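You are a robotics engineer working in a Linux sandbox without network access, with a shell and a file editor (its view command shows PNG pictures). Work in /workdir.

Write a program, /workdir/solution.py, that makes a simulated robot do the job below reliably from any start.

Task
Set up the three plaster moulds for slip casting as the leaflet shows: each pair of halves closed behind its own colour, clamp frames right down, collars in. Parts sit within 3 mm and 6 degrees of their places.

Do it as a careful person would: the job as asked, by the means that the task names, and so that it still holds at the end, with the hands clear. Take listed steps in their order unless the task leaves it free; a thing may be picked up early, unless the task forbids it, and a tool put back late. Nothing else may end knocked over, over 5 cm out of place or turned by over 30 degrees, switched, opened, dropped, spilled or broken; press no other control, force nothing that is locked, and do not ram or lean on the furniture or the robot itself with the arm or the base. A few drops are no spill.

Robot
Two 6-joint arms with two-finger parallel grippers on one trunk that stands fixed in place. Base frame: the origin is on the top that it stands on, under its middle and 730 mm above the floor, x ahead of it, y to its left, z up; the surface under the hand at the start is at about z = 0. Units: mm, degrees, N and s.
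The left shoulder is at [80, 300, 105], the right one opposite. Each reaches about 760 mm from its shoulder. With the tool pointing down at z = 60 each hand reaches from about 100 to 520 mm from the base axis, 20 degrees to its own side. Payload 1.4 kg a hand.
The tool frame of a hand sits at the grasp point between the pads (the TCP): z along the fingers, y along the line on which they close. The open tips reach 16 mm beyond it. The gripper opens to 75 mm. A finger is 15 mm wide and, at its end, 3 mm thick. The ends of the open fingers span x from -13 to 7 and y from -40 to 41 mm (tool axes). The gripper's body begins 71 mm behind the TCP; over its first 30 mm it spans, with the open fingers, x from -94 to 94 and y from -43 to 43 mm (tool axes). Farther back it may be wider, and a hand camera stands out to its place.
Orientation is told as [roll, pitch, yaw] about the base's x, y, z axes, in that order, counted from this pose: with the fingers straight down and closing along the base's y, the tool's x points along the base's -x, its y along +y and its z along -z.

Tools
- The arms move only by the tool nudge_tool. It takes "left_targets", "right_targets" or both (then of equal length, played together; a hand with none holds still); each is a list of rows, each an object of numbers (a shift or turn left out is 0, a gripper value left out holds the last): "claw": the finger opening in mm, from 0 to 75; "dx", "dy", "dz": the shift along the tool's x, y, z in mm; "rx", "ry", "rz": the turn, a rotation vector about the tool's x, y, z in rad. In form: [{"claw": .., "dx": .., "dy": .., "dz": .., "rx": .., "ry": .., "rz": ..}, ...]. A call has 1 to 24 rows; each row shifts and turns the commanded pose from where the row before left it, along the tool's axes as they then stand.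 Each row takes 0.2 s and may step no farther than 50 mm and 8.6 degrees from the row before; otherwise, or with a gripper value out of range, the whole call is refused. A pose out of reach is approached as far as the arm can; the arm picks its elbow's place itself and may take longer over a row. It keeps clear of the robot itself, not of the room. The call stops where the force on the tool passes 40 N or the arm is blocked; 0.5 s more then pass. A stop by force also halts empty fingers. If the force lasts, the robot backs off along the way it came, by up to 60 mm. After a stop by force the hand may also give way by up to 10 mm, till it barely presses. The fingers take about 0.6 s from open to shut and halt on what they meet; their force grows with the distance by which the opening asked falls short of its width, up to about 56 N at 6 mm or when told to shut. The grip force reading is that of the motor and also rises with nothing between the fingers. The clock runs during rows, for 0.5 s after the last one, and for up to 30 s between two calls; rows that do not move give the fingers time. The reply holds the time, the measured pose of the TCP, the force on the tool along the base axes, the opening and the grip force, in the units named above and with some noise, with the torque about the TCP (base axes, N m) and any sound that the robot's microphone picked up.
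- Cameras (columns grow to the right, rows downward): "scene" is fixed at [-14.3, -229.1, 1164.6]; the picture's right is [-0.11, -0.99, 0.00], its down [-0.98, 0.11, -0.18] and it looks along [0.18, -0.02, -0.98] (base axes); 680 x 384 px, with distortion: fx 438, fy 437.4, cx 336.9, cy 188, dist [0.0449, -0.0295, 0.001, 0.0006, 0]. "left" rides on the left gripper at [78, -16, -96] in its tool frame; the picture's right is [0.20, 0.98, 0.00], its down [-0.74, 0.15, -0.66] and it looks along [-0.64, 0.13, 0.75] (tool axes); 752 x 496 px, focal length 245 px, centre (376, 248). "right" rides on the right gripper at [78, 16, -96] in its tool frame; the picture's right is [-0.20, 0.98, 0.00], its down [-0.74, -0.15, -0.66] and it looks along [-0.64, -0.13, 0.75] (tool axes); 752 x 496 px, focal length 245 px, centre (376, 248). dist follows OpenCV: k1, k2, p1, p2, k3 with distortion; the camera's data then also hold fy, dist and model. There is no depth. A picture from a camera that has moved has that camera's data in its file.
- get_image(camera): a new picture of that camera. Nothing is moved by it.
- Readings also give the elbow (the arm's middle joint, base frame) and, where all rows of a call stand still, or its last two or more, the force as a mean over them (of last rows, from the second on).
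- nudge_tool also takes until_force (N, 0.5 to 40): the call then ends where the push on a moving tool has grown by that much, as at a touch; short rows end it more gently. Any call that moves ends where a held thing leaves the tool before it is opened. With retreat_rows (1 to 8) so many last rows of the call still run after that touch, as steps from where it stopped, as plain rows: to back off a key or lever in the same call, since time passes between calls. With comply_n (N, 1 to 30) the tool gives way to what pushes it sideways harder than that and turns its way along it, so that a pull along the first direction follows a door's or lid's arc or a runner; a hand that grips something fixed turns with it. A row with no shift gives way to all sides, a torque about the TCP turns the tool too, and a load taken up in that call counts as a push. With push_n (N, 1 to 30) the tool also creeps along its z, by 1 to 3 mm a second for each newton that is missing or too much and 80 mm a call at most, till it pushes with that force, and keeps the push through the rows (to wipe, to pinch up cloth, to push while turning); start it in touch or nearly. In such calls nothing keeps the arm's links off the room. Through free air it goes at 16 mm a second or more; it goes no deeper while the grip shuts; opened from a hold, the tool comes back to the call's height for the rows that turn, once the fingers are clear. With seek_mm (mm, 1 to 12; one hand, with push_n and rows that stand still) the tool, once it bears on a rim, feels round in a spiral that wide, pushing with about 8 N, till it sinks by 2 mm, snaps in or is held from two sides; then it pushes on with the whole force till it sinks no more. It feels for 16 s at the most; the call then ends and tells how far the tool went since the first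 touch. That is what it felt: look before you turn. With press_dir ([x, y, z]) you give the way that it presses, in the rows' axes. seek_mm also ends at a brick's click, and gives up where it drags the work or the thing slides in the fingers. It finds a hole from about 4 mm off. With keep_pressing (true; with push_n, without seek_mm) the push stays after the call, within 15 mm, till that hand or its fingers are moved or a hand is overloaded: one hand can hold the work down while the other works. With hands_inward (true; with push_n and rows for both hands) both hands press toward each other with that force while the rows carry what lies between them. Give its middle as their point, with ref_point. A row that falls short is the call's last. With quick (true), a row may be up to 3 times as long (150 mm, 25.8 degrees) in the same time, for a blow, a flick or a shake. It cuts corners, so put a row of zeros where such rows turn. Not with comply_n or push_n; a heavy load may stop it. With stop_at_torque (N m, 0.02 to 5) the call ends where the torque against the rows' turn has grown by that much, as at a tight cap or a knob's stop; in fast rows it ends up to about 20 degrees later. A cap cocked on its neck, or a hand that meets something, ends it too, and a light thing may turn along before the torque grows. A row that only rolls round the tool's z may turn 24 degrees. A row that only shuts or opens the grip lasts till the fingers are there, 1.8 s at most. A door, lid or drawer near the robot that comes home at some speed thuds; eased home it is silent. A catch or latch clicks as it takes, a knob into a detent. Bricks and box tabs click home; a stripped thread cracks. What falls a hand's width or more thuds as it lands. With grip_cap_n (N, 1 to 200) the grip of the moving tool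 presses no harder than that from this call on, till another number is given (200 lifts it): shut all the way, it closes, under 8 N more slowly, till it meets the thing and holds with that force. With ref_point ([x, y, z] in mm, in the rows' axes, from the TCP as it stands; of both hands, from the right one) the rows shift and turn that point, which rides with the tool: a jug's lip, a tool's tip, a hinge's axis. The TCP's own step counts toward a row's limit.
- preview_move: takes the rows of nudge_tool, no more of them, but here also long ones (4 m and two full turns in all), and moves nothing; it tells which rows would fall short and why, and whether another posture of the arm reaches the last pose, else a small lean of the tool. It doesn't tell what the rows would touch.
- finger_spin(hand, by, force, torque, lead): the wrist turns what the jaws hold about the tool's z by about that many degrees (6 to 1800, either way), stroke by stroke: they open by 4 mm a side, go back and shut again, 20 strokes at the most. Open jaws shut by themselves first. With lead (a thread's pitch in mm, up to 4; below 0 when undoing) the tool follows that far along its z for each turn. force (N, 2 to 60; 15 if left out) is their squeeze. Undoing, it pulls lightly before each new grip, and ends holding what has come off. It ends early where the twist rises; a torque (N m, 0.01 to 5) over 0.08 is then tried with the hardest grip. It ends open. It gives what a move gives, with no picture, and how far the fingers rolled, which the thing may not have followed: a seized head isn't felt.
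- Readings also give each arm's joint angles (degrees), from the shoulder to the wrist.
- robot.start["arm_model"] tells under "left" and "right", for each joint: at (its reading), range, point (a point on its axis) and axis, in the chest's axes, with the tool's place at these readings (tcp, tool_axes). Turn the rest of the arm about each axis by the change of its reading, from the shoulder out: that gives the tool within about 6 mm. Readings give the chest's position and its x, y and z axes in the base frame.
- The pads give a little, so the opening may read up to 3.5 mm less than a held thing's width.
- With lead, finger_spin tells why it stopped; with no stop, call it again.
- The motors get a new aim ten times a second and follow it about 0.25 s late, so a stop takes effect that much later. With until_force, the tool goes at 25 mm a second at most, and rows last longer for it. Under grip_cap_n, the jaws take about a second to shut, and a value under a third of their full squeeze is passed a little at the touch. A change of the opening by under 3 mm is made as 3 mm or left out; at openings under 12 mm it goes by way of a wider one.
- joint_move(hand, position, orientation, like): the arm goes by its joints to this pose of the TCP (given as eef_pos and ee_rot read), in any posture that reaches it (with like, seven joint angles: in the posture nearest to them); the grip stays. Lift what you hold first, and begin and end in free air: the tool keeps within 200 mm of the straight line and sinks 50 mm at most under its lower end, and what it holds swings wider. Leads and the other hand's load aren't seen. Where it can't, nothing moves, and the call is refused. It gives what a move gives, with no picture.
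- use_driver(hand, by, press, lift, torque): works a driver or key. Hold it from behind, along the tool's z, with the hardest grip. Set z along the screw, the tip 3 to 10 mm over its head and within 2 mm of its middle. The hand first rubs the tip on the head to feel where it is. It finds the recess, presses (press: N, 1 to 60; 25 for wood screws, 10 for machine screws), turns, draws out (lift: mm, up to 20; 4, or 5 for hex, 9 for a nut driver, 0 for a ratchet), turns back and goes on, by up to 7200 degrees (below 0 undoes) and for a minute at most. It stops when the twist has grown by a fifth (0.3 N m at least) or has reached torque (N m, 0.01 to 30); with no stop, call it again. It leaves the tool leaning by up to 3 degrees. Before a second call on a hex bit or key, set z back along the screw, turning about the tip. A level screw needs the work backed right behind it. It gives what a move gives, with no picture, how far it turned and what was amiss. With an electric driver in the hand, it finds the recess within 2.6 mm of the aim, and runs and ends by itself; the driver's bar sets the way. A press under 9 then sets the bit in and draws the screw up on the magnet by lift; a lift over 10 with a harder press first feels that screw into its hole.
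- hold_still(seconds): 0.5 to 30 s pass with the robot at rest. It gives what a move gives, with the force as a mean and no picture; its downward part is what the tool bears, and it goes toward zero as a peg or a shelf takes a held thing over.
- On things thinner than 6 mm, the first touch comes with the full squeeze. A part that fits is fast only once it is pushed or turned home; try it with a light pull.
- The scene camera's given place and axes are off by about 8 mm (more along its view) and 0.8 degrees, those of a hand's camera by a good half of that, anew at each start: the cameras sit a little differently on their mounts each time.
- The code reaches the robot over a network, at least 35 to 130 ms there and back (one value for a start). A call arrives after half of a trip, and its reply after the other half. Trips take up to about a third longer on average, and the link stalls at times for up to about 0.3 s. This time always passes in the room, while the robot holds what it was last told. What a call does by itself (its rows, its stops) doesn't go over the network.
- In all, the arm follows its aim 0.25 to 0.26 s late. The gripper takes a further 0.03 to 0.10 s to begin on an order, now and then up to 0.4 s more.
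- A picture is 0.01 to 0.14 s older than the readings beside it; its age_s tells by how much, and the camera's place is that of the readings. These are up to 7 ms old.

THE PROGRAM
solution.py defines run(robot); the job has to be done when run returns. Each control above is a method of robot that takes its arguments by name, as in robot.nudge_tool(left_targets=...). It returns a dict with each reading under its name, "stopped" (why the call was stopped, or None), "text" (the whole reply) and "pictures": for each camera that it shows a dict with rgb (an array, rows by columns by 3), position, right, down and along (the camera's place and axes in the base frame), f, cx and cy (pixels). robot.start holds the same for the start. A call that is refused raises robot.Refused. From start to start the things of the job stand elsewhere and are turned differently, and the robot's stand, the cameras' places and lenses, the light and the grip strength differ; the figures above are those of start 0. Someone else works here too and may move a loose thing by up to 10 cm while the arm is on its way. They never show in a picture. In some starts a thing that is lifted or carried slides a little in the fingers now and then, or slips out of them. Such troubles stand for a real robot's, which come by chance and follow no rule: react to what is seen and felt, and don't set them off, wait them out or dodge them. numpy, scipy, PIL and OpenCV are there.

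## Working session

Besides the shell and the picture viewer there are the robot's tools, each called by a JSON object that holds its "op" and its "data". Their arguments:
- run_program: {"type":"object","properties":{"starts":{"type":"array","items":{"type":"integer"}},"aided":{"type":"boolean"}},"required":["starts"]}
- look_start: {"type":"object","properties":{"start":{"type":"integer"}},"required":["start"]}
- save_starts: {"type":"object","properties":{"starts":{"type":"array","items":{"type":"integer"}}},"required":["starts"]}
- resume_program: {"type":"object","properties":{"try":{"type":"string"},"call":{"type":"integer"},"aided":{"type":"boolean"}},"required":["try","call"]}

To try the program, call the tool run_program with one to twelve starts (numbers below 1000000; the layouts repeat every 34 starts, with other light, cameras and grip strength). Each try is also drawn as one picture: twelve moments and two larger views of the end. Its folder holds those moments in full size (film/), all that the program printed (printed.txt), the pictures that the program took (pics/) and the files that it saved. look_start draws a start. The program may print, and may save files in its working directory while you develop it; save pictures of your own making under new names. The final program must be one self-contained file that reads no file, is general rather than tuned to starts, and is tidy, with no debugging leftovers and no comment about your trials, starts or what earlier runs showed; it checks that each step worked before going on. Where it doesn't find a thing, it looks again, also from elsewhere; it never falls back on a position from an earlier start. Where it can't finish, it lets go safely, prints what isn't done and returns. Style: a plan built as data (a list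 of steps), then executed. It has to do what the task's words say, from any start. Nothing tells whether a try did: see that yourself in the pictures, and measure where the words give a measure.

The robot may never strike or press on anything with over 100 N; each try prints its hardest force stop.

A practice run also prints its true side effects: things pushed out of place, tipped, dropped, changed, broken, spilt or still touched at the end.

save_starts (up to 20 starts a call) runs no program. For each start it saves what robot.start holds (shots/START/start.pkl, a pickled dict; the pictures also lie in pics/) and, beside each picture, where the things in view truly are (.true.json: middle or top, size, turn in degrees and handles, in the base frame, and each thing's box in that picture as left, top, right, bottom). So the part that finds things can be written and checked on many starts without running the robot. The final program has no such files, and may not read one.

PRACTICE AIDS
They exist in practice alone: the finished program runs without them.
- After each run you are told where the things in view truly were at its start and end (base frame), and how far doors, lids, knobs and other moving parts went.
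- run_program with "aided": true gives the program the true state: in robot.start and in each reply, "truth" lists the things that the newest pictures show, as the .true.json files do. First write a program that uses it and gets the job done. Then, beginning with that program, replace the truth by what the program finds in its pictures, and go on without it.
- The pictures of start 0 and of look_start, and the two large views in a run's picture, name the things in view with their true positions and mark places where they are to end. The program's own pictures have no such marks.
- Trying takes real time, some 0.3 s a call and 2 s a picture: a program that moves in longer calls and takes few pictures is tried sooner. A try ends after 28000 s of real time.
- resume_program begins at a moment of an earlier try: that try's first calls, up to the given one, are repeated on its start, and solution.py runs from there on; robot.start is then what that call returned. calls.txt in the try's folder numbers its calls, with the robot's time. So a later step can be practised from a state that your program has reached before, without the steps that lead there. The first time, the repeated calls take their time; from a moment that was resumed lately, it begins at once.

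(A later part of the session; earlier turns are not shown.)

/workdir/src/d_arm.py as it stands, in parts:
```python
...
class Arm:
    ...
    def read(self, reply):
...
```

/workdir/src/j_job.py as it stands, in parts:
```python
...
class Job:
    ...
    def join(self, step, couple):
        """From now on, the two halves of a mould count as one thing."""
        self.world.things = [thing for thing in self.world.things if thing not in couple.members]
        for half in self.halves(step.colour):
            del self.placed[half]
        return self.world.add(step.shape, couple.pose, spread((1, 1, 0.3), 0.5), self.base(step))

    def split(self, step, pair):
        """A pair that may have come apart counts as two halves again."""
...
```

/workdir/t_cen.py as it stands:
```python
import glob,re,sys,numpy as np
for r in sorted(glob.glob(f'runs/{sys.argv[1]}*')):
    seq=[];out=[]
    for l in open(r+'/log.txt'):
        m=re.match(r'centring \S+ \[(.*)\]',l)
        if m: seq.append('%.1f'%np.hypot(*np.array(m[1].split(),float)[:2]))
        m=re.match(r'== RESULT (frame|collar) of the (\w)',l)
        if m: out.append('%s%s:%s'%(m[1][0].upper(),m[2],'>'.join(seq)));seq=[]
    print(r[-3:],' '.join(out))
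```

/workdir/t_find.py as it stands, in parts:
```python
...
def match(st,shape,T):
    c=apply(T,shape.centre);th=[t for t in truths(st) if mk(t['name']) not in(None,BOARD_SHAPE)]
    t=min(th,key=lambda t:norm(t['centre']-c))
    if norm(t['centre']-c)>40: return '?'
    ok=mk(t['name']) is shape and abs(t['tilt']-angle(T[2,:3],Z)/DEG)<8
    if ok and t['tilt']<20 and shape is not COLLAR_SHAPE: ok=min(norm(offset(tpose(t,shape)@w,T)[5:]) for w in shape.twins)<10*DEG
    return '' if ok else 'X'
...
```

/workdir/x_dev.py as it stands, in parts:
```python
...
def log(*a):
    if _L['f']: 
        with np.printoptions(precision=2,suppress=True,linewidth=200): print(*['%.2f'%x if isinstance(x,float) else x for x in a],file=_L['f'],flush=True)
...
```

{"op": "run_program", "data": {"starts": [216,219,220,221,223,225,227,228,229,233,234,235], "aided": true}}

```text
start 216: the program ran to its end; ended at 941 s after 664 calls; force stops 0; side effects: none; picture: runs/022_start216/film.png
truly, at the start (base frame, mm): casting bed middle [234.0, -61.0, 18.0], turned 144.0 degrees; mould foot middle [131.0, 138.0, 12.0], turned 12.0 degrees; short mould half middle [301.0, 185.0, 32.0], turned 103.0 degrees; short mould half middle [373.0, -299.0, 32.0], turned 70.0 degrees; clamp frame middle [255.0, -330.0, 17.0], turned -90.0 degrees; pouring collar middle [455.0, 200.0, 22.0], turned -90.0 degrees; mould foot middle [214.0, -420.0, 17.0], turned -85.0 degrees; tall mould half middle [223.0, -249.0, 44.0], turned 75.0 degrees; tall mould half middle [378.0, 391.0, 44.0], turned 46.0 degrees; clamp frame middle [455.0, -240.0, 17.0], turned -90.0 degrees; pouring collar middle [455.0, 275.0, 22.0], turned -90.0 degrees; mould foot middle [179.0,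 356.0, 18.0], turned -95.0 degrees; medium mould half middle [347.0, -453.0, 29.0], turned -161.0 degrees; medium mould half middle [355.0, 293.0, 38.0], turned -90.0 degrees; clamp frame middle [455.0, -335.0, 17.0], turned -90.0 degrees; pouring collar middle [472.0, 391.0, 22.0], turned -172.0 degrees
truly, at the end (base frame, mm): casting bed middle [234.0, -60.0, 18.0], turned 144.0 degrees; mould foot middle [232.0, -62.0, 31.0], turned -126.0 degrees; short mould half middle [307.0, -116.0, 61.0], turned 145.0 degrees; short mould half middle [328.0, -132.0, 61.0], turned -35.0 degrees; clamp frame middle [147.0, -1.0, 82.0], turned 54.0 degrees; pouring collar middle [232.0, -63.0, 113.0], turned -169.0 degrees; mould foot middle [318.0, -125.0, 32.0], turned 55.0 degrees; tall mould half middle [242.0, -70.0, 73.0], turned -36.0 degrees; tall mould half middle [222.0, -55.0, 73.0], turned 144.0 degrees; clamp frame middle [317.0, -123.0, 70.0], turned -35.0 degrees; pouring collar middle [146.0, 0.0, 101.0], turned -107.0 degrees; mould foot middle [147.0, -2.0, 31.0], turned -36.0 degrees; medium mould half middle [136.0, 7.0, 67.0], turned 145.0 degrees; medium mould half middle [157.0, -9.0, 67.0], turned -36.0 degrees; clamp frame middle [233.0, -62.0, 94.0], turned -36.0 degrees; pouring collar middle [317.0, -124.0, 89.0], turned -176.0 degrees
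All three moulds are set up.

start 219: the program ran to its end; ended at 986 s after 789 calls; force stops 0; side effects: none; picture: runs/022_start219/film.png
truly, at the start (base frame, mm): casting bed middle [244.0, 227.0, 18.0], turned -60.0 degrees; mould foot middle [255.0, 435.0, 21.0], turned -90.0 degrees; short mould half middle [355.0, 434.0, 32.0], turned 90.0 degrees; short mould half middle [278.0, -246.0, 23.0], turned 2.0 degrees; clamp frame middle [255.0, -130.0, 17.0], turned -90.0 degrees; mould foot middle [265.0, -20.0, 21.0], turned -117.0 degrees; tall mould half middle [355.0, -26.0, 44.0], turned 90.0 degrees; tall mould half middle [325.0, 576.0, 44.0], turned 55.0 degrees; clamp frame middle [455.0, -40.0, 17.0], turned -90.0 degrees; pouring collar middle [469.0, 440.0, 22.0], turned 176.0 degrees; mould foot middle [164.0, 499.0, 17.0], turned 168.0 degrees; medium mould half middle [416.0, -267.0, 29.0], turned 88.0 degrees; medium mould half middle [355.0, 493.0, 38.0], turned -90.0 degrees; clamp frame middle [455.0, -116.0, 17.0], turned 13.0 degrees; pouring collar middle [449.0, 612.0, 13.0], turned 171.0 degrees; rust red t-shirt middle [307.0, -397.0, 44.0], its own corners (two of the hem, then the upper outer ends) [[213.0, -405.0, 3.0], [317.0, -379.0, 2.0], [226.0, -526.0, 12.0], [238.0, -338.0, 1.0]], the middle of its top edge [417.0, -429.0, 5.0], 12% lying open
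truly, at the end (base frame, mm): casting bed middle [245.0, 228.0, 18.0], turned -60.0 degrees; mould foot middle [248.0, 229.0, 31.0], turned -150.0 degrees; short mould half middle [188.0, 332.0, 61.0], turned 121.0 degrees; short mould half middle [201.0, 310.0, 61.0], turned -59.0 degrees; clamp frame middle [301.0, 138.0, 82.0], turned -60.0 degrees; pouring collar middle [248.0, 230.0, 113.0], turned 39.0 degrees; mould foot middle [195.0, 321.0, 31.0], turned -60.0 degrees; tall mould half middle [242.0, 239.0, 73.0], turned 122.0 degrees; tall mould half middle [256.0, 218.0, 73.0], turned -57.0 degrees; clamp frame middle [249.0, 229.0, 94.0], turned -57.0 degrees; pouring collar middle [300.0, 138.0, 101.0], turned -106.0 degrees; mould foot middle [300.0, 138.0, 32.0], turned 29.0 degrees; medium mould half middle [307.0, 127.0, 67.0], turned -60.0 degrees; medium mould half middle [294.0, 149.0, 67.0], turned 120.0 degrees; clamp frame middle [194.0, 321.0, 70.0], turned -59.0 degrees; pouring collar middle [195.0, 321.0, 89.0], turned 142.0 degrees
All three moulds are set up.

start 220: the program ran to its end; ended at 1108 s after 816 calls; force stops 0; side effects: none; picture: runs/022_start220/film.png
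truly, at the start (base frame, mm): casting bed middle [222.0, 97.0, 18.0], turned 90.0 degrees; mould foot middle [213.0, 331.0, 21.0], turned 156.0 degrees; short mould half middle [355.0, 334.0, 32.0], turned 90.0 degrees; short mould half middle [231.0, -144.0, 32.0], turned -9.0 degrees; clamp frame middle [255.0, -230.0, 17.0], turned -90.0 degrees; pouring collar middle [465.0, 265.0, 22.0], turned 49.0 degrees; mould foot middle [362.0, -322.0, 17.0], turned -88.0 degrees; tall mould half middle [355.0, -126.0, 44.0], turned 90.0 degrees; tall mould half middle [379.0, 476.0, 44.0], turned -155.0 degrees; clamp frame middle [455.0, -140.0, 17.0], turned -90.0 degrees; pouring collar middle [455.0, 375.0, 22.0], turned -90.0 degrees; mould foot middle [220.0, 468.0, 21.0], turned -26.0 degrees; medium mould half middle [240.0, -359.0, 29.0], turned -130.0 degrees; medium mould half middle [355.0, 393.0, 38.0], turned -90.0 degrees; clamp frame middle [455.0, -235.0, 17.0], turned -90.0 degrees; pouring collar middle [455.0, 450.0, 22.0], turned -90.0 degrees
truly, at the end (base frame, mm): casting bed middle [224.0, 88.0, 18.0], turned 90.0 degrees; mould foot middle [220.0, 194.0, 31.0], turned 0.0 degrees; short mould half middle [221.0, -30.0, 61.0], turned -90.0 degrees; short mould half middle [221.0, -5.0, 61.0], turned 90.0 degrees; clamp frame middle [221.0, 194.0, 82.0], turned -90.0 degrees; pouring collar middle [221.0, -17.0, 89.0], turned 19.0 degrees; mould foot middle [221.0, -17.0, 32.0], turned 0.0 degrees; tall mould half middle [220.0, 101.0, 73.0], turned 90.0 degrees; tall mould half middle [220.0, 76.0, 73.0], turned -90.0 degrees; clamp frame middle [221.0, 89.0, 94.0], turned 0.0 degrees; pouring collar middle [220.0, 193.0, 101.0], turned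 -151.0 degrees; mould foot middle [220.0, 89.0, 31.0], turned -180.0 degrees; medium mould half middle [221.0, 206.0, 67.0], turned 90.0 degrees; medium mould half middle [220.0, 181.0, 67.0], turned -90.0 degrees; clamp frame middle [222.0, -16.0, 70.0], turned 0.0 degrees; pouring collar middle [220.0, 88.0, 113.0], turned -133.0 degrees
All three moulds are set up.

start 221: the program ran to its end; ended at 1236 s after 857 calls; force stops 0; side effects: none; picture: runs/022_start221/film.png
truly, at the start (base frame, mm): casting bed middle [288.0, 185.0, 18.0], turned 49.0 degrees; mould foot middle [289.0, 395.0, 21.0], turned -129.0 degrees; short mould half middle [165.0, 422.0, 23.0], turned 177.0 degrees; short mould half middle [338.0, -40.0, 32.0], turned 48.0 degrees; clamp frame middle [251.0, -144.0, 17.0], turned 164.0 degrees; pouring collar middle [455.0, 400.0, 22.0], turned -90.0 degrees; mould foot middle [380.0, -271.0, 12.0], turned -179.0 degrees; tall mould half middle [98.0, -28.0, 35.0], turned 150.0 degrees; tall mould half middle [355.0, 551.0, 44.0], turned -90.0 degrees; clamp frame middle [455.0, -40.0, 17.0], turned -90.0 degrees; pouring collar middle [455.0, 475.0, 22.0], turned -90.0 degrees; mould foot middle [211.0, 607.0, 19.0], turned 4.0 degrees; medium mould half middle [194.0, -250.0, 14.0], turned 99.0 degrees; medium mould half middle [355.0, 493.0, 38.0], turned -90.0 degrees; clamp frame middle [455.0, -135.0, 17.0], turned -90.0 degrees; pouring collar middle [464.0, 577.0, 22.0], turned -93.0 degrees
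truly, at the end (base frame, mm): casting bed middle [288.0, 185.0, 18.0], turned 49.0 degrees; mould foot middle [216.0, 109.0, 31.0], turned -131.0 degrees; short mould half middle [225.0, 118.0, 61.0], turned 49.0 degrees; short mould half middle [208.0, 99.0, 61.0], turned -131.0 degrees; clamp frame middle [355.0, 266.0, 82.0], turned -40.0 degrees; pouring collar middle [217.0, 110.0, 89.0], turned -174.0 degrees; mould foot middle [355.0, 266.0, 32.0], turned 49.0 degrees; tall mould half middle [294.0, 197.0, 73.0], turned 50.0 degrees; tall mould half middle [277.0, 178.0, 73.0], turned -131.0 degrees; clamp frame middle [217.0, 108.0, 70.0], turned -41.0 degrees; pouring collar middle [354.0, 266.0, 101.0], turned 168.0 degrees; mould foot middle [286.0, 188.0, 31.0], turned 138.0 degrees; medium mould half middle [363.0, 275.0, 67.0], turned 50.0 degrees; medium mould half middle [347.0, 256.0, 67.0], turned -130.0 degrees; clamp frame middle [286.0, 188.0, 94.0], turned -41.0 degrees; pouring collar middle [285.0, 187.0, 113.0], turned -116.0 degrees
All three moulds are set up.

start 223: the program ran to its end; ended at 1519 s after 1081 calls; force stops 0; side effects: none; picture: runs/022_start223/film.png
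truly, at the start (base frame, mm): casting bed middle [236.0, 65.0, 18.0], turned 17.0 degrees; mould foot middle [235.0, 235.0, 21.0], turned 58.0 degrees; short mould half middle [355.0, 234.0, 32.0], turned 90.0 degrees; short mould half middle [344.0, -304.0, 32.0], turned 170.0 degrees; clamp frame middle [255.0, -330.0, 17.0], turned -90.0 degrees; pouring collar middle [455.0, 200.0, 22.0], turned -90.0 degrees; mould foot middle [264.0, -460.0, 12.0], turned -74.0 degrees; tall mould half middle [169.0, -345.0, 40.0], turned -135.0 degrees; tall mould half middle [378.0, 384.0, 44.0], turned -179.0 degrees; clamp frame middle [443.0, -223.0, 17.0], turned -3.0 degrees; pouring collar middle [455.0, 275.0, 22.0], turned -90.0 degrees; mould foot middle [174.0, 357.0, 17.0], turned -91.0 degrees; medium mould half middle [417.0, -448.0, 29.0], turned -46.0 degrees; medium mould half middle [560.0, 367.0, 14.0], turned -153.0 degrees; clamp frame middle [455.0, -335.0, 17.0], turned -90.0 degrees; pouring collar middle [455.0, 350.0, 22.0], turned -90.0 degrees
truly, at the end (base frame, mm): casting bed middle [236.0, 65.0, 18.0], turned 16.0 degrees; mould foot middle [235.0, 68.0, 31.0], turned 16.0 degrees; short mould half middle [122.0, 35.0, 61.0], turned -165.0 degrees; short mould half middle [147.0, 41.0, 61.0], turned 15.0 degrees; clamp frame middle [337.0, 97.0, 82.0], turned 16.0 degrees; pouring collar middle [338.0, 97.0, 101.0], turned -116.0 degrees; mould foot middle [336.0, 96.0, 32.0], turned 106.0 degrees; tall mould half middle [223.0, 64.0, 73.0], turned -164.0 degrees; tall mould half middle [248.0, 71.0, 73.0], turned 16.0 degrees; clamp frame middle [134.0, 39.0, 70.0], turned 105.0 degrees; pouring collar middle [133.0, 38.0, 89.0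], turned -117.0 degrees; mould foot middle [134.0, 38.0, 31.0], turned -164.0 degrees; medium mould half middle [325.0, 93.0, 67.0], turned -164.0 degrees; medium mould half middle [350.0, 100.0, 67.0], turned 16.0 degrees; clamp frame middle [235.0, 68.0, 94.0], turned 16.0 degrees; pouring collar middle [235.0, 67.0, 113.0], turned -56.0 degrees
All three moulds are set up.

start 225: the program ran to its end; ended at 1096 s after 790 calls; force stops 0; side effects: none; picture: runs/022_start225/film.png
truly, at the start (base frame, mm): casting bed middle [269.0, 124.0, 18.0], turned 167.0 degrees; mould foot middle [148.0, 439.0, 18.0], turned 38.0 degrees; short mould half middle [226.0, 396.0, 32.0], turned 9.0 degrees; short mould half middle [402.0, -238.0, 23.0], turned -126.0 degrees; clamp frame middle [239.0, -132.0, 17.0], turned -89.0 degrees; pouring collar middle [431.0, 315.0, 22.0], turned -54.0 degrees; mould foot middle [139.0, -40.0, 16.0], turned 70.0 degrees; tall mould half middle [337.0, -28.0, 44.0], turned 91.0 degrees; tall mould half middle [330.0, 550.0, 44.0], turned -89.0 degrees; clamp frame middle [438.0, -40.0, 17.0], turned -89.0 degrees; pouring collar middle [437.0, 422.0, 22.0], turned -111.0 degrees; mould foot middle [237.0, 567.0, 21.0], turned -135.0 degrees; medium mould half middle [228.0, -235.0, 33.0], turned 32.0 degrees; medium mould half middle [330.0, 492.0, 38.0], turned -89.0 degrees; clamp frame middle [439.0, -135.0, 17.0], turned -89.0 degrees; pouring collar middle [430.0, 550.0, 22.0], turned -89.0 degrees
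truly, at the end (base frame, mm): casting bed middle [269.0, 124.0, 18.0], turned 167.0 degrees; mould foot middle [269.0, 120.0, 31.0], turned 77.0 degrees; short mould half middle [384.0, 93.0, 61.0], turned -13.0 degrees; short mould half middle [358.0, 99.0, 61.0], turned 167.0 degrees; clamp frame middle [371.0, 96.0, 70.0], turned -13.0 degrees; pouring collar middle [268.0, 122.0, 113.0], turned -127.0 degrees; mould foot middle [166.0, 145.0, 31.0], turned 76.0 degrees; tall mould half middle [281.0, 117.0, 73.0], turned -14.0 degrees; tall mould half middle [256.0, 124.0, 73.0], turned 167.0 degrees; clamp frame middle [269.0, 121.0, 94.0], turned -104.0 degrees; pouring collar middle [166.0, 145.0, 101.0], turned 84.0 degrees; mould foot middle [371.0, 96.0, 32.0], turned 167.0 degrees; medium mould half middle [154.0, 148.0, 67.0], turned 166.0 degrees; medium mould half middle [179.0, 141.0, 67.0], turned -14.0 degrees; clamp frame middle [166.0, 144.0, 82.0], turned -15.0 degrees; pouring collar middle [371.0, 96.0, 89.0], turned 168.0 degrees
All three moulds are set up.

start 227: the program ran to its end; ended at 1137 s after 826 calls; force stops 0; side effects: none; picture: runs/022_start227/film.png
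truly, at the start (base frame, mm): casting bed middle [163.0, 29.0, 16.0], turned 81.0 degrees; mould foot middle [255.0, 235.0, 21.0], turned -90.0 degrees; short mould half middle [294.0, 77.0, 32.0], turned -75.0 degrees; short mould half middle [380.0, -243.0, 32.0], turned 4.0 degrees; clamp frame middle [255.0, -330.0, 17.0], turned -90.0 degrees; pouring collar middle [455.0, 200.0, 22.0], turned -90.0 degrees; mould foot middle [267.0, -212.0, 21.0], turned 47.0 degrees; tall mould half middle [254.0, -436.0, 35.0], turned -123.0 degrees; tall mould half middle [319.0, 451.0, 14.0], turned -98.0 degrees; clamp frame middle [455.0, -240.0, 17.0], turned -90.0 degrees; pouring collar middle [455.0, 275.0, 22.0], turned -90.0 degrees; mould foot middle [191.0, 376.0, 21.0], turned -153.0 degrees; medium mould half middle [411.0, -446.0, 14.0], turned 76.0 degrees; medium mould half middle [513.0, 312.0, 38.0], turned 11.0 degrees; clamp frame middle [455.0, -335.0, 17.0], turned -90.0 degrees; pouring collar middle [437.0, 360.0, 22.0], turned -179.0 degrees
truly, at the end (base frame, mm): casting bed middle [162.0, 29.0, 15.0], turned 81.0 degrees; mould foot middle [141.0, -74.0, 27.0], turned 171.0 degrees; short mould half middle [136.0, -86.0, 56.0], turned -100.0 degrees; short mould half middle [140.0, -62.0, 57.0], turned 81.0 degrees; clamp frame middle [137.0, -74.0, 65.0], turned 80.0 degrees; pouring collar middle [136.0, -73.0, 84.0], turned 158.0 degrees; mould foot middle [157.0, 29.0, 28.0], turned 81.0 degrees; tall mould half middle [150.0, 16.0, 70.0], turned -99.0 degrees; tall mould half middle [155.0, 42.0, 70.0], turned 81.0 degrees; clamp frame middle [168.0, 134.0, 80.0], turned -8.0 degrees; pouring collar middle [149.0, 29.0, 110.0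], turned -99.0 degrees; mould foot middle [173.0, 134.0, 30.0], turned -9.0 degrees; medium mould half middle [172.0, 147.0, 66.0], turned 82.0 degrees; medium mould half middle [167.0, 121.0, 65.0], turned -98.0 degrees; clamp frame middle [151.0, 29.0, 91.0], turned -9.0 degrees; pouring collar middle [166.0, 134.0, 99.0], turned 160.0 degrees
All three moulds are set up.

start 228: the program ran to its end; ended at 979 s after 740 calls; force stops 0; side effects: none; picture: runs/022_start228/film.png
truly, at the start (base frame, mm): casting bed middle [220.0, -75.0, 18.0], turned 141.0 degrees; mould foot middle [166.0, 118.0, 18.0], turned 139.0 degrees; short mould half middle [345.0, 132.0, 32.0], turned 90.0 degrees; short mould half middle [155.0, -480.0, 28.0], turned 92.0 degrees; clamp frame middle [241.0, -430.0, 17.0], turned -90.0 degrees; pouring collar middle [430.0, 38.0, 22.0], turned 24.0 degrees; mould foot middle [269.0, -342.0, 21.0], turned -96.0 degrees; tall mould half middle [364.0, -386.0, 44.0], turned -131.0 degrees; tall mould half middle [346.0, 250.0, 44.0], turned -90.0 degrees; clamp frame middle [452.0, -335.0, 17.0], turned 156.0 degrees; pouring collar middle [446.0, 173.0, 22.0], turned -90.0 degrees; mould foot middle [212.0, 261.0, 21.0], turned -127.0 degrees; medium mould half middle [323.0, -482.0, 38.0], turned -5.0 degrees; medium mould half middle [346.0, 192.0, 38.0], turned -90.0 degrees; clamp frame middle [441.0, -437.0, 17.0], turned -90.0 degrees; pouring collar middle [446.0, 248.0, 22.0], turned -90.0 degrees
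truly, at the end (base frame, mm): casting bed middle [220.0, -75.0, 18.0], turned 141.0 degrees; mould foot middle [219.0, -77.0, 31.0], turned -39.0 degrees; short mould half middle [290.0, -135.0, 61.0], turned 140.0 degrees; short mould half middle [310.0, -152.0, 61.0], turned -40.0 degrees; clamp frame middle [300.0, -144.0, 70.0], turned -40.0 degrees; pouring collar middle [299.0, -143.0, 89.0], turned -59.0 degrees; mould foot middle [300.0, -144.0, 32.0], turned -39.0 degrees; tall mould half middle [229.0, -86.0, 73.0], turned -39.0 degrees; tall mould half middle [208.0, -70.0, 73.0], turned 140.0 degrees; clamp frame middle [135.0, -12.0, 82.0], turned -129.0 degrees; pouring collar middle [136.0, -13.0, 101.0], turned -100.0 degrees; mould foot middle [136.0, -11.0, 31.0], turned -129.0 degrees; medium mould half middle [146.0, -20.0, 67.0], turned -40.0 degrees; medium mould half middle [126.0, -3.0, 67.0], turned 141.0 degrees; clamp frame middle [219.0, -78.0, 94.0], turned -40.0 degrees; pouring collar middle [218.0, -78.0, 113.0], turned -172.0 degrees
All three moulds are set up.

start 229: the program ran to its end; ended at 1200 s after 824 calls; force stops 0; side effects: none; picture: runs/022_start229/film.png
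truly, at the start (base frame, mm): casting bed middle [255.0, -39.0, 18.0], turned 2.0 degrees; mould foot middle [260.0, 222.0, 21.0], turned 57.0 degrees; short mould half middle [241.0, 69.0, 32.0], turned -39.0 degrees; short mould half middle [327.0, -452.0, 23.0], turned -112.0 degrees; clamp frame middle [249.0, -328.0, 17.0], turned -90.0 degrees; pouring collar middle [455.0, 164.0, 22.0], turned 120.0 degrees; mould foot middle [178.0, -226.0, 19.0], turned 4.0 degrees; tall mould half middle [232.0, -418.0, 41.0], turned -49.0 degrees; tall mould half middle [346.0, 354.0, 44.0], turned -90.0 degrees; clamp frame middle [463.0, -234.0, 17.0], turned -177.0 degrees; pouring collar middle [447.0, 278.0, 22.0], turned -90.0 degrees; mould foot middle [256.0, 405.0, 20.0], turned -18.0 degrees; medium mould half middle [357.0, -254.0, 38.0], turned -73.0 degrees; medium mould half middle [347.0, 296.0, 38.0], turned -90.0 degrees; clamp frame middle [468.0, -331.0, 17.0], turned -163.0 degrees; pouring collar middle [437.0, 389.0, 22.0], turned -156.0 degrees
truly, at the end (base frame, mm): casting bed middle [255.0, -39.0, 18.0], turned 2.0 degrees; mould foot middle [360.0, -33.0, 32.0], turned 92.0 degrees; short mould half middle [137.0, -41.0, 61.0], turned -178.0 degrees; short mould half middle [163.0, -39.0, 61.0], turned 2.0 degrees; clamp frame middle [150.0, -40.0, 70.0], turned 92.0 degrees; pouring collar middle [361.0, -33.0, 101.0], turned 20.0 degrees; mould foot middle [150.0, -39.0, 31.0], turned 2.0 degrees; tall mould half middle [269.0, -37.0, 73.0], turned 1.0 degrees; tall mould half middle [243.0, -37.0, 73.0], turned -179.0 degrees; clamp frame middle [361.0, -32.0, 82.0], turned 92.0 degrees; pouring collar middle [150.0, -41.0, 89.0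], turned -86.0 degrees; mould foot middle [256.0, -37.0, 31.0], turned -178.0 degrees; medium mould half middle [348.0, -33.0, 67.0], turned -178.0 degrees; medium mould half middle [373.0, -33.0, 67.0], turned 2.0 degrees; clamp frame middle [256.0, -37.0, 94.0], turned -89.0 degrees; pouring collar middle [255.0, -37.0, 113.0], turned 58.0 degrees
All three moulds are set up.

start 233: the program ran to its end; ended at 1024 s after 742 calls; force stops 0; side effects: none; picture: runs/022_start233/film.png
truly, at the start (base frame, mm): casting bed middle [235.0, 167.0, 18.0], turned -174.0 degrees; mould foot middle [180.0, 340.0, 19.0], turned -36.0 degrees; short mould half middle [280.0, 305.0, 32.0], turned 30.0 degrees; short mould half middle [198.0, -133.0, 32.0], turned 44.0 degrees; clamp frame middle [255.0, -230.0, 17.0], turned -90.0 degrees; pouring collar middle [450.0, 266.0, 22.0], turned 160.0 degrees; mould foot middle [179.0, -220.0, 18.0], turned -4.0 degrees; tall mould half middle [376.0, -125.0, 44.0], turned 23.0 degrees; tall mould half middle [356.0, 490.0, 44.0], turned 2.0 degrees; clamp frame middle [455.0, -140.0, 17.0], turned -90.0 degrees; pouring collar middle [455.0, 375.0, 22.0], turned -90.0 degrees; mould foot middle [243.0, 489.0, 21.0], turned 145.0 degrees; medium mould half middle [374.0, -215.0, 38.0], turned 166.0 degrees; medium mould half middle [355.0, 393.0, 38.0], turned -90.0 degrees; clamp frame middle [455.0, -235.0, 17.0], turned -90.0 degrees; pouring collar middle [447.0, 516.0, 16.0], turned -50.0 degrees
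truly, at the end (base frame, mm): casting bed middle [235.0, 167.0, 18.0], turned -174.0 degrees; mould foot middle [130.0, 152.0, 31.0], turned -84.0 degrees; short mould half middle [352.0, 178.0, 61.0], turned 7.0 degrees; short mould half middle [327.0, 175.0, 61.0], turned -172.0 degrees; clamp frame middle [339.0, 175.0, 70.0], turned -83.0 degrees; pouring collar middle [339.0, 176.0, 89.0], turned 78.0 degrees; mould foot middle [234.0, 165.0, 31.0], turned -174.0 degrees; tall mould half middle [222.0, 163.0, 73.0], turned -173.0 degrees; tall mould half middle [247.0, 166.0, 73.0], turned 7.0 degrees; clamp frame middle [235.0, 165.0, 94.0], turned 7.0 degrees; pouring collar middle [235.0, 164.0, 113.0], turned -53.0 degrees; mould foot middle [340.0, 176.0, 32.0], turned -84.0 degrees; medium mould half middle [118.0, 151.0, 67.0], turned -174.0 degrees; medium mould half middle [144.0, 153.0, 67.0], turned 6.0 degrees; clamp frame middle [131.0, 152.0, 82.0], turned 6.0 degrees; pouring collar middle [132.0, 151.0, 101.0], turned -141.0 degrees
All three moulds are set up.

start 234: the program ran to its end; ended at 1026 s after 740 calls; force stops 0; side effects: none; picture: runs/022_start234/film.png
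truly, at the start (base frame, mm): casting bed middle [296.0, -153.0, 18.0], turned -180.0 degrees; mould foot middle [199.0, 6.0, 21.0], turned -124.0 degrees; short mould half middle [349.0, 18.0, 32.0], turned 90.0 degrees; short mould half middle [344.0, -437.0, 32.0], turned -22.0 degrees; clamp frame middle [250.0, -546.0, 17.0], turned -90.0 degrees; pouring collar middle [445.0, -59.0, 22.0], turned -51.0 degrees; mould foot middle [396.0, -643.0, 17.0], turned 116.0 degrees; tall mould half middle [253.0, -668.0, 15.0], turned 70.0 degrees; tall mould half middle [333.0, 172.0, 44.0], turned 44.0 degrees; clamp frame middle [450.0, -455.0, 17.0], turned -90.0 degrees; pouring collar middle [449.0, 60.0, 22.0], turned -90.0 degrees; mould foot middle [237.0, 144.0, 21.0], turned 36.0 degrees; medium mould half middle [94.0, -558.0, 29.0], turned -56.0 degrees; medium mould half middle [349.0, 78.0, 38.0], turned -90.0 degrees; clamp frame middle [450.0, -550.0, 17.0], turned -90.0 degrees; pouring collar middle [449.0, 135.0, 22.0], turned -90.0 degrees
truly, at the end (base frame, mm): casting bed middle [296.0, -152.0, 18.0], turned -180.0 degrees; mould foot middle [401.0, -155.0, 32.0], turned 90.0 degrees; short mould half middle [388.0, -155.0, 61.0], turned 179.0 degrees; short mould half middle [413.0, -155.0, 61.0], turned -1.0 degrees; clamp frame middle [296.0, -156.0, 94.0], turned -91.0 degrees; pouring collar middle [296.0, -156.0, 113.0], turned -64.0 degrees; mould foot middle [191.0, -156.0, 31.0], turned -180.0 degrees; tall mould half middle [283.0, -155.0, 73.0], turned 179.0 degrees; tall mould half middle [309.0, -156.0, 73.0], turned -1.0 degrees; clamp frame middle [401.0, -155.0, 70.0], turned -91.0 degrees; pouring collar middle [400.0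, -156.0, 89.0], turned 150.0 degrees; mould foot middle [296.0, -155.0, 31.0], turned 0.0 degrees; medium mould half middle [204.0, -156.0, 67.0], turned -1.0 degrees; medium mould half middle [179.0, -156.0, 67.0], turned 179.0 degrees; clamp frame middle [192.0, -156.0, 82.0], turned -1.0 degrees; pouring collar middle [191.0, -157.0, 101.0], turned 150.0 degrees
All three moulds are set up.

start 235: the program ran to its end; ended at 1152 s after 894 calls; force stops 0; side effects: none; picture: runs/022_start235/film.png
truly, at the start (base frame, mm): casting bed middle [253.0, 87.0, 18.0], turned -93.0 degrees; mould foot middle [267.0, 302.0, 21.0], turned -72.0 degrees; short mould half middle [62.0, 168.0, 34.0], turned 149.0 degrees; short mould half middle [355.0, -189.0, 32.0], turned -90.0 degrees; clamp frame middle [255.0, -230.0, 17.0], turned -90.0 degrees; pouring collar middle [449.0, 264.0, 22.0], turned 9.0 degrees; mould foot middle [266.0, -312.0, 18.0], turned -94.0 degrees; tall mould half middle [355.0, -126.0, 44.0], turned 90.0 degrees; tall mould half middle [355.0, 451.0, 44.0], turned -90.0 degrees; clamp frame middle [455.0, -140.0, 17.0], turned -90.0 degrees; pouring collar middle [463.0, 365.0, 22.0], turned -54.0 degrees; mould foot middle [237.0, 447.0, 21.0], turned 64.0 degrees; medium mould half middle [374.0, -290.0, 38.0], turned 172.0 degrees; medium mould half middle [355.0, 393.0, 38.0], turned -90.0 degrees; clamp frame middle [455.0, -235.0, 17.0], turned -90.0 degrees; pouring collar middle [439.0, 454.0, 22.0], turned -71.0 degrees
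truly, at the end (base frame, mm): casting bed middle [253.0, 87.0, 18.0], turned -93.0 degrees; mould foot middle [256.0, 88.0, 31.0], turned 177.0 degrees; short mould half middle [260.0, 179.0, 61.0], turned -92.0 degrees; short mould half middle [261.0, 205.0, 61.0], turned 88.0 degrees; clamp frame middle [262.0, 192.0, 70.0], turned -2.0 degrees; pouring collar middle [261.0, 193.0, 89.0], turned -82.0 degrees; mould foot middle [251.0, -19.0, 32.0], turned -93.0 degrees; tall mould half middle [256.0, 74.0, 73.0], turned -92.0 degrees; tall mould half middle [256.0, 101.0, 73.0], turned 88.0 degrees; clamp frame middle [251.0, -18.0, 82.0], turned -3.0 degrees; pouring collar middle [256.0, 87.0, 113.0], turned 4.0 degrees; mould foot middle [261.0, 191.0, 32.0], turned -93.0 degrees; medium mould half middle [250.0, -31.0, 67.0], turned -92.0 degrees; medium mould half middle [251.0, -6.0, 67.0], turned 88.0 degrees; clamp frame middle [256.0, 87.0, 94.0], turned -2.0 degrees; pouring collar middle [252.0, -18.0, 101.0], turned -102.0 degrees
All three moulds are set up.
```

```bash
cd /workdir && export OMP_NUM_THREADS=1 OPENBLAS_NUM_THREADS=1 && mkdir -p old/v8 && cp src/*.py old/v8/ && python t_end.py 022; python t_rim.py 022; for d in runs/022*; do echo "--- $d $(grep 'END' $d/log.txt)"; grep "==" $d/log.txt | grep -v "risk\|SEEN" | cut -c1-130 | awk '/TROUBLE|LOST|PUT|UNDO|missing \[.+\]/{print prev; print} {prev=$0}' | uniq | head -30; done
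```

```text
022_start216 tilt -0.0 gcollar(1.5 -0.3)=1.5 rfoot(-1.2 0.7)=1.4 gR(1.2 -0.1)=1.2 rL(-0.9 0.5)=1.0 gfoot(-0.5 0.7)=0.9
022_start219 tilt 0.0 bR(1.7 1.5)=2.3 bframe(1.1 1.0)=1.5 bL(1.5 -0.1)=1.5 rframe(-1.0 -1.0)=1.4 rL(-1.1 -0.6)=1.2
022_start220 tilt -0.0 bfoot(1.0 1.0)=1.4 bR(0.5 1.0)=1.1 rframe(1.0 -0.5)=1.1 gfoot(1.0 0.5)=1.1 gframe(1.0 -0.5)=1.1
022_start221 tilt 0.0 rcollar(1.8 0.5)=1.9 gcollar(-0.6 1.2)=1.4 bframe(1.0 0.5)=1.1 bfoot(1.0 0.5)=1.1 rframe(0.3 -0.8)=0.9
022_start223 tilt 0.0 gR(1.7 -0.8)=1.9 gcollar(1.9 -0.4)=1.9 rcollar(-1.5 -0.5)=1.5 rR(0.3 -1.5)=1.5 gL(0.8 -0.7)=1.0
022_start225 tilt -0.0 gL(-1.0 1.5)=1.8 rL(-1.5 0.5)=1.6 gframe(-0.1 1.5)=1.5 bL(-0.8 1.1)=1.4 bfoot(-0.9 0.9)=1.3
022_start227 tilt 0.0 bcollar(-2.0 9.8)=10.0 gcollar(-0.7 9.0)=9.0 bframe(-1.7 7.9)=8.1 rcollar(0.2 7.2)=7.2 bL(-2.2 6.8)=7.2
022_start228 tilt -0.0 gcollar(-0.7 1.8)=1.9 gframe(0.7 1.6)=1.8 bL(-1.4 -0.1)=1.4 bframe(-1.1 -0.0)=1.1 gL(-0.4 0.9)=1.0
022_start229 tilt 0.0 bR(1.6 -1.5)=2.2 rcollar(-0.0 -2.0)=2.0 rL(-0.5 -1.5)=1.6 gframe(1.2 1.0)=1.5 bframe(1.1 -1.0)=1.5
022_start233 tilt -0.0 bfoot(1.2 -1.1)=1.6 gcollar(-0.9 1.2)=1.5 rframe(0.7 0.8)=1.1 bframe(0.2 -1.0)=1.0 bL(0.7 -0.8)=1.0
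022_start234 tilt -0.0 rcollar(1.0 1.5)=1.8 gcollar(0.0 1.5)=1.5 bL(-0.5 1.0)=1.1 gframe(-1.0 0.5)=1.1 bframe(0.0 1.0)=1.0
022_start235 tilt 0.0 bL(-1.6 -0.7)=1.8 rcollar(-1.3 -0.1)=1.3 bfoot(-1.2 -0.1)=1.2 rframe(-0.3 1.0)=1.0 rL(-0.8 -0.7)=1.0
in 35 [-0.1   0.01  0.92] [0.48 0.69 0.91] [[-0.9, -1.0, -0.8], [0.8, 1.2, 2.6]]
out 18 [-0.44 -0.06  5.51] [1.01 0.93 0.61]
[[-0.1, 1.1, 5.6], [-1.0, -0.7, 5.9], [-0.7, 0.3, 5.3], [0.3, -0.1, 5.3], [0.1, 0.0, 4.8], [-0.4, 0.5, 6.3], [-0.5, 0.6, 5.2], [-0.2, -1.0, 5.4], [-1.1, -0.1, 5.1], [-0.3, 0.5, 4.8], [-0.1, 0.5, 3.9], [1.2, 1.0, 6.0]]
--- runs/022_start216 == END cpu 162.77
--- runs/022_start219 == END cpu 186.02
--- runs/022_start220 == END cpu 202.43
== DO right half of the green mould left True 1.10 [343.  56.  38.] 0 56
== TROUBLE the left arm was stopped: out of reach
== UNDO left half of the green mould
== DO frame of the green mould right True 3.40 [ 259. -233.   17.] 30 58
== TROUBLE the frame is not where it was
== LOST frame [ 259. -233.   17.]
--- runs/022_start221 == END cpu 223.36
== DO right half of the red mould left True 1.30 [153. 422.  23.] 10 56
== TROUBLE the red half slipped out
== LOST red half [153. 423. 163.]
--- runs/022_start223 == END cpu 254.23
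== DO foot of the green mould right True 2.40 [ 266. -462.   11.] 20 56
== TROUBLE the foot of the green mould does not go in
== PUT AWAY [396.   0.   9.]
== LOST foot [399.   2.  21.]
== DO closed pair of the blue mould left True 0.30 [237.  65.  73.] 10 50
== TROUBLE the blue half is not where it was
== UNDO left half of the blue mould
== LOST blue half [221.  61.  73.]
== DO blue half left False 0.30 [219.  66.  73.] 10 56
== TROUBLE the left arm was stopped: out of reach
== PUT AWAY [245. 243.   9.]
== LOST blue half [255. 252.  44.]
--- runs/022_start225 == END cpu 202.02
--- runs/022_start227 == END cpu 267.02
--- runs/022_start228 == END cpu 169.98
--- runs/022_start229 == END cpu 208.58
== DO right half of the green mould left True 3.40 [347. 291.  39.] 20 56
== TROUBLE the left arm was stopped: stopped in row 7 (left hand): the held thing left the tool; the commanded pose is now the mea
== PUT AWAY [354. 308.   9.]
== TROUBLE what the fingers hold does not look like the green half
== PUT AWAY [370. 294.   9.]
== TROUBLE the green half is not where it was
== LOST green half [364. 322.  41.]
== DO frame of the blue mould right True 1.00 [ 460. -238.   17.] 10 58
== TROUBLE the frame is not where it was
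== LOST frame [ 460. -238.   17.]
--- runs/022_start233 == END cpu 182.95
--- runs/022_start234 == END cpu 184.59
--- runs/022_start235 == END cpu 224.48
== RESULT left half of the blue mould [-0.7 -0.2 0.4 -0.3 -0.1 -0.1] []
== LOST red half [ 64. 163.  39.]
== RESULT closed pair of the blue mould [-0.9 -3.7 5.9 0.4 0.3 -0.7] []
== UNDO closed pair of the blue mould
```

```bash
cd /workdir && cat > t_sink.py <<'EOF'
import re,glob,numpy as np,collections,sys
C=collections.Counter();ex=collections.defaultdict(list)
D={'foot':6,'frame':22.6,'collar':9.1}
for f in sorted(glob.glob(f'runs/{sys.argv[1]}*/log.txt')):
    L=open(f).read().splitlines();kind=None;seq=[]
    def flush(ok):
        global seq
        if seq and kind in D:
            s=''.join('R' if -e[2]>D[kind]-3 else 'm' if -e[2]>2.6 else 'd' for e in seq)
            C[kind,s]+=1;ex[kind,s].append([np.round(e[:2],1).tolist() for e in seq if -e[2]>D[kind]-3])
        seq=[]
    for l in L:
        if l.startswith('== DO'): flush(0);kind=l.split()[2]
        if l.startswith('dip'): flush(0)
        m=re.match(r'sinking (\d) \[([^\]]*)\]',l)
        if m: seq.append(np.array(m[2].split(),float))
    flush(0)
for k,v in sorted(C.items()): print(k,v,[e for e in ex[k] if e][:8] if k[1][0]=='R' else '')
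EOF
python t_sink.py 022; python t_cen.py 022 | tail -50
```

```text
('collar', 'RRR') 1 [[[1.1, -2.8], [1.1, -2.7], [0.7, -3.1]]]
('collar', 'RRmdd') 1 [[[1.2, -1.5], [-1.1, 1.0]]]
('collar', 'dd') 12 
('collar', 'ddd') 2 
('collar', 'md') 13 
('collar', 'mdd') 6 
('collar', 'mddd') 1 
('collar', 'mmdd') 1 
('foot', 'RRR') 17 [[[0.7, 0.9], [0.7, 0.9], [-0.9, -0.8]], [[0.6, -1.5], [0.6, -1.5], [0.5, -1.6]], [[1.3, -1.1], [1.1, -1.1], [1.1, -1.3]], [[1.4, -1.0], [1.3, -1.2], [1.3, -1.3]], [[0.7, 0.3], [0.6, 0.4], [0.6, 0.4]], [[0.3, 0.1], [0.1, -0.1], [-0.1, -0.0]], [[1.2, 1.8], [0.8, 1.3], [0.7, 1.2]], [[-0.1, 0.0], [0.2, -0.3], [-1.4, 1.0]]]
('foot', 'RRdd') 1 [[[0.8, -0.6], [-1.5, 3.4]]]
('foot', 'd') 19 
('foot', 'dd') 15 
('foot', 'md') 1 
('frame', 'RRR') 2 [[[1.4, -5.2], [1.1, -5.1], [0.9, -4.7]], [[0.9, -0.1], [-2.1, -0.0], [-1.6, 0.7]]]
('frame', 'Rmmd') 2 [[[-0.9, -1.4]], [[1.3, 0.8]]]
('frame', 'mmd') 18 
('frame', 'mmdd') 8 
('frame', 'mmmd') 2 
('frame', 'mmmdd') 6 
216 Fr:2.2>2.1>0.9 Fb:1.5>1.3>0.4 Fg:0.5 Cb:0.5 Cr:1.4>1.4>2.5>2.5 Cg:0.9>0.5
219 Fg:1.8>0.6 Fb:3.1>2.3>1.2>1.2 Fr:2.6>2.9>2.4>2.0 Cg:1.6>1.5>1.0>0.7 Cb:1.8>1.5>0.5 Cr:0.7
220 Fr:2.2>2.0>1.1>0.7 Fb:0.5 Fg:1.0>1.0>1.1>1.0 Cr:0.5 Cg:0.4 Cb:0.9
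221 Fr:0.5 Fg:2.1>1.2>1.4>0.9 Fb:1.1>1.0>0.8 Cg:0.9>0.9 Cr:1.0>0.6 Cb:1.0>0.7
223 Fb:1.4>1.3>1.3>1.3 Fg:2.4>2.0>1.8>1.3 Fr:0.2 Cg:0.7 Cb:0.8 Cr:0.7
225 Fr:1.5>1.6>1.6>1.4 Fb:1.8>1.3>0.5 Fg:1.3>1.1>1.0>0.7 Cb:1.5>1.6>1.4>1.5 Cr:0.7 Cg:1.9>1.9>1.6>1.5
227 Fr:0.9>0.9>0.9>0.1 Fb:1.8>1.6>1.4>1.3 Fg:2.5>2.4>2.1>1.7 Cr:1.9>1.8>1.4>1.2 Cb:2.1>2.1>2.0>0.4 Cg:3.2>3.1>2.5>2.3
228 Fr:2.7>2.5>2.2>1.9 Fb:1.4>1.3>1.4>1.3 Fg:1.2>1.3>1.3>1.1 Cb:2.5>2.4>2.1>1.9 Cr:1.9>1.1>1.0>0.0 Cg:1.2>1.2>1.1>0.2
229 Fb:1.7>1.9>1.0>1.1 Fg:2.0>1.9>1.7>1.4 Fr:1.7>1.7>0.2 Cb:2.2>1.0>0.4 Cg:0.9 Cr:0.9
233 Fb:0.5 Fr:2.1>2.1>0.2 Fg:0.8 Cr:1.0>0.4 Cb:0.7 Cg:2.1>1.3>1.2>1.2
234 Fr:0.3 Fb:2.1>2.4>0.4 Fg:2.1>0.7 Cb:0.6 Cr:1.2>0.5 Cg:0.6
235 Fg:1.6>1.6>1.7>1.7 Fb:1.0>0.9 Fr:2.0>1.7>2.4>2.5 Cr:1.3>1.3>1.1>1.0 Cb:2.1>2.1>2.0>0.1 Cg:1.0>0.9
```

```bash
cd /workdir && export OMP_NUM_THREADS=1 OPENBLAS_NUM_THREADS=1 && for spec in "220 frame.is.not" "223 blue.half.is.not" "229 frame.is.not"; do set -- $spec; echo "--- $1"; grep -B12 -A8 "$2" runs/022_start$1/log.txt | grep -v "risk" | cut -c1-170; done
```

```text
--- 220
centring 0.00 [0.3 0.4 2.1 5.4 0.2 -0.0]
  drive r 2 t846.3 F [ 0  1 -1] w57.1 behind [-0.1 -0.   0.  -0.  -0.  -0. ] h [0 0 0 0 0 0] 
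  drive r 4 t848.1 F [0 0 0] w73.2 behind [-0.1 -0.   0.   0.  -0.1  0. ] h [0 0 0 0 0 0] 
  drive r 7 t850.0 F [-2 -3 -2] w73.2 behind [-0.2  1.3 -0.8  1.1 -0.  -0.3] h [-1  1 -1  1  0 -1] 
look 252 frame:90 bed:81 board:95 frame:69 red p:85 blue :87 green:81
confirm 0.91 0.75
== RESULT frame of the blue mould [0.3 -0.3 -0.4 -0.6 1.1 -1.2] ['[-0.1 0.1 -0.2 0.1 0.3 -0.6]']
== DO frame of the green mould right True 3.40 [ 259. -233.   17.] 30 58
travel right [array([223.,  85., 170.]), array([ 258., -233.,  170.]), array([ 258., -233.,   90.])]
  drive r 19 t855.7 F [-1  0  1] w73.2 behind [-0.1  0.7 -0.1 -0.   0.1 -0.2] h [-1  1  1 -1 -1 -1] 
look 253 frame:7 bed:81 board:81 frame:87 red p:66
confirm 0.08 -1.30
== TROUBLE the frame is not where it was
  drive r 7 t858.1 F [ 0  0 -1] w73.2 behind [ 0.  -0.2 -0.8  0.3 -0.3 -0.2] h [-1 -1 -1  1 -1 -1] 
== LOST frame [ 259. -233.   17.]
travel right [array([ 255., -234.,  133.]), array([ 282., -240.,  160.]), array([ 282., -240.,  160.])]
  drive r 17 t862.8 F [-1 -1 -1] w73.2 behind [ 0.   0.5 -0.5 -0.8  0.7  0.1] h [ 1  1 -1 -1  1  1] 
look 254 bed:85 board:84 frame:79 red p:79
travel right [array([ 282., -239.,  160.]), array([ 331., -191.,  168.]), array([ 331., -191.,  168.])]
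  drive r 23 t868.5 F [2 1 2] w73.2 behind [ 0.  -1.   0.9 -0.7  0.5 -0.8] h [ 1 -1  1 -1  1 -1] 
look 255 board:77 bed:92 frame:80 red p:84
--- 223
confirm 0.80 2.71
== RESULT closed pair of the green mould [-0.2 -0.3 0.4 0.4 -0.0 -0.4] []
== DO closed pair of the blue mould left True 0.30 [237.  65.  73.] 10 50
travel left [array([338.,  97., 133.]), array([237.,  69., 174.]), array([237.,  69., 174.])]
  drive l 10 t890.5 F [ 1 -1  2] w64.7 behind [ 0.1 -0.6  1.   0.4 -0.6 -0.5] h [-1 -1  1  1 -1 -1] 
look 244 blue:51 blue:83 bed:88 board:73 red:82 red:88 green:84
confirm 0.51 0.58
confirm 0.83 1.25
steer [0.6 0.6 -41.8 0.7 0.6 0.4] [ 0.14 -0.32  9.92 -8.7   0.06 -0.24] 
  drive l 8 t893.2 F [ 1 -2  0] w64.7 behind [ 0.3 -0.9  0.8 -0.7 -0.6 -0.6] h [ 1 -1  1 -1 -1 -1] 
look 245 blue:36 blue:85 bed:88 board:81 red:83 red:88 green:82
confirm 0.37 -0.41
== TROUBLE the blue half is not where it was
  drive l 7 t895.7 F [-2  2 -2] w64.7 behind [ 0.2  0.8 -0.9  0.5 -0.5 -0.7] h [ 1  1 -1  1 -1 -1] 
travel left [array([237.,  70., 180.]), array([265.,  95., 160.]), array([265.,  95., 160.])]
  drive l 12 t899.4 F [ 1 -1  1] w74.8 behind [ 0.2 -0.9  1.1 -0.9 -0.7 -0.7] h [ 1 -1  1 -1 -1 -1] 
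look 246 bed:72 blue:75 board:83 red:84 foot:23 green:83 foot:60
travel left [array([265.,  95., 161.]), array([253.,  56., 163.]), array([253.,  56., 163.])]
  drive l 14 t903.5 F [-2  1 -2] w74.8 behind [ 0.2  0.8 -0.9  0.6 -0.4 -0.5] h [ 1  1 -1  1 -1 -1] 
look 247 bed:88 blue:77 board:70 foot:40 green:81
== SEEN foot of the blue mould [-1.0 0.8 -1.2 0.2 0.0 0.0] [0.23, 0.4]
--- 229
travel right [array([148., -31., 170.]), array([ 251., -491.,  205.]), array([ 251., -491.,  205.])]
  drive r 24 t788.5 F [ 0  1 -1] w74.5 behind [ 0.8 -1.1 -0.7  0.4  1.   1.1] h [-1 -1 -1  1  1  1] 
== DO frame of the blue mould right True 1.00 [ 460. -238.   17.] 10 58
travel right [array([ 247., -494.,  205.]), array([ 461., -233.,  120.]), array([ 461., -233.,   90.])]
  drive r 17 t795.6 F [5 0 0] w74.5 behind [ 0.1 -1.7  1.  -0.9  0.4  0.6] h [ 1 -1  1 -1 -1  1] 
look 202 frame:90 board:97 frame:77
confirm 0.90 1.37
steer [1.1 -6.2 -37.6 -1.0 -0.4 -0.6] [-0.39  0.26  8.15 -8.62  1.12  0.06] 
  drive r 8 t798.2 F [0 0 1] w74.5 behind [-0.1  1.1  0.8 -1.   0.   0.2] h [-1  1  1 -1  1  1] 
look 203 frame:20 board:92 frame:67
confirm 0.21 -0.99
== TROUBLE the frame is not where it was
  drive r 8 t800.8 F [ 1  1 -1] w74.5 behind [-0.  -0.7 -1.4  0.9  0.5  0.3] h [-1 -1 -1  1  1  1] 
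== LOST frame [ 460. -238.   17.]
travel right [array([ 459., -240.,  120.]), array([ 429., -264.,  163.]), array([ 429., -264.,  163.])]
  drive r 16 t805.3 F [4 0 1] w74.5 behind [-0.1 -1.6  1.2  0.2 -0.8  0.5] h [-1 -1  1  1 -1  1] 
look 204 board:94 frame:79 frame:84
travel right [array([ 428., -265.,  163.]), array([ 465., -234.,  168.]), array([ 465., -234.,  168.])]
  drive r 29 t813.1 F [3 1 2] w74.5 behind [ 0.5 -1.4  0.3 -0.1 -0.3 -0.5] h [ 1 -1  1 -1 -1 -1] 
look 205 board:91 bed:75 frame:87 frame:91 green:81 blue :79
```

```bash
cd /workdir && export OMP_NUM_THREADS=1 OPENBLAS_NUM_THREADS=1 && python vw.py 022_start223 244,245,246,247,248,249 130 3; grep -A40 "blue.half.is.not" runs/022_start223/log.txt | grep -v "risk\|drive" | cut -c1-170 | sed -n 5,40p; grep "half of the blue" runs/022_start223/log.txt | cut -c1-150
```

```text
look 247 bed:88 blue:77 board:70 foot:40 green:81
== SEEN foot of the blue mould [-1.0 0.8 -1.2 0.2 0.0 0.0] [0.23, 0.4]
== SEEN left half of the blue mould [-1.4 -0.8 0.2 0.0 0.2 0.2] []
== UNDO left half of the blue mould
== SEEN right half of the blue mould [1.7 0.8 0.2 0.5 -0.1 -1.8] [0.75, 0.77]
== LOST blue half [221.  61.  73.]
travel left [array([254.,  57., 161.]), array([265.,  95., 160.]), array([265.,  95., 160.])]
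look 248 bed:63 board:81 blue:81 red:83 red:92 foot:29 green:85
travel left [array([265.,  94., 160.]), array([270.,  19., 168.]), array([270.,  19., 168.])]
look 249 bed:92 board:99 green:83 blue:86 red:71 red:77 frame:81
look 248 bed:78 board:84 blue:91 blue:90 red:83 red:91 green:85
look 249 bed:95 board:99 green:83 blue:86 blue:72 red:73 red:76
look 248 bed:80 board:68 blue:87 blue:85 red:82 red:89 foot:63
look 249 bed:94 board:98 green:83 blue:86 blue:74 red:73 red:76
== SCENE missing []
travel left [array([272.,  19., 171.]), array([245.,  52., 168.]), array([245.,  52., 168.])]
look 250 bed:88 blue:93 blue:87 board:78 green:88 red:81 red:85
travel left [array([245.,  53., 168.]), array([253.,  56., 163.]), array([253.,  56., 163.])]
look 251 bed:92 blue:89 blue:88 board:77 foot:78 green:83
== SEEN foot of the blue mould [-1.0 0.8 -1.2 0.2 0.0 0.0] [0.78]
travel left [array([253.,  56., 160.]), array([346.,  65., 163.]), array([346.,  65., 163.])]
look 252 bed:86 green:83 board:96 blue:87 blue:94 red:87 red:92
travel left [array([346.,  64., 163.]), array([360.,  85., 168.]), array([360.,  85., 168.])]
look 253 bed:97 green:86 board:89 blue:81 foot:91
== SEEN foot of the green mould [-0.1 -1.1 -0.6 0.2 -0.4 0.2] [0.92]
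== SEEN closed pair of the green mould [-0.2 -0.7 0.1 0.6 0.3 -0.7] [0.84, 0.87]
travel left [array([359.,  86., 169.]), array([174.,  13., 168.]), array([174.,  13., 168.])]
== DO left half of the blue mould left True 0.20 [380. 381.  45.] 0 56
== RESULT left half of the blue mould [-1.5 -0.4 1.3 0.0 -0.1 -0.1] []
== DO right half of the blue mould right False 7.90 [ 169. -347.   41.] 30 56
== DO right half of the blue mould left True 0.30 [256. -83.  44.] 10 56
== RESULT right half of the blue mould [0.3 1.6 -0.3 1.6 0.4 1.3] ['[-1.7 -0.5 0.2 -0.0 0.2 -0.1]']
== SEEN left half of the blue mould [-1.4 -0.8 0.2 0.0 0.2 0.2] []
== UNDO left half of the blue mould
== SEEN right half of the blue mould [1.7 0.8 0.2 0.5 -0.1 -1.8] [0.75, 0.77]
== DO left half of the blue mould left True 0.60 [252.  70.  73.] 0 56
== RESULT left half of the blue mould [-1.1 -0.5 0.8 -0.0 0.1 0.3] []
== DO right half of the blue mould left True 0.30 [255. 251.  44.] 10 56
== RESULT right half of the blue mould [1.4 -0.9 0.6 0.1 0.0 -0.1] ['[-1.1 -1.0 0.2 0.2 0.1 0.2]']
```

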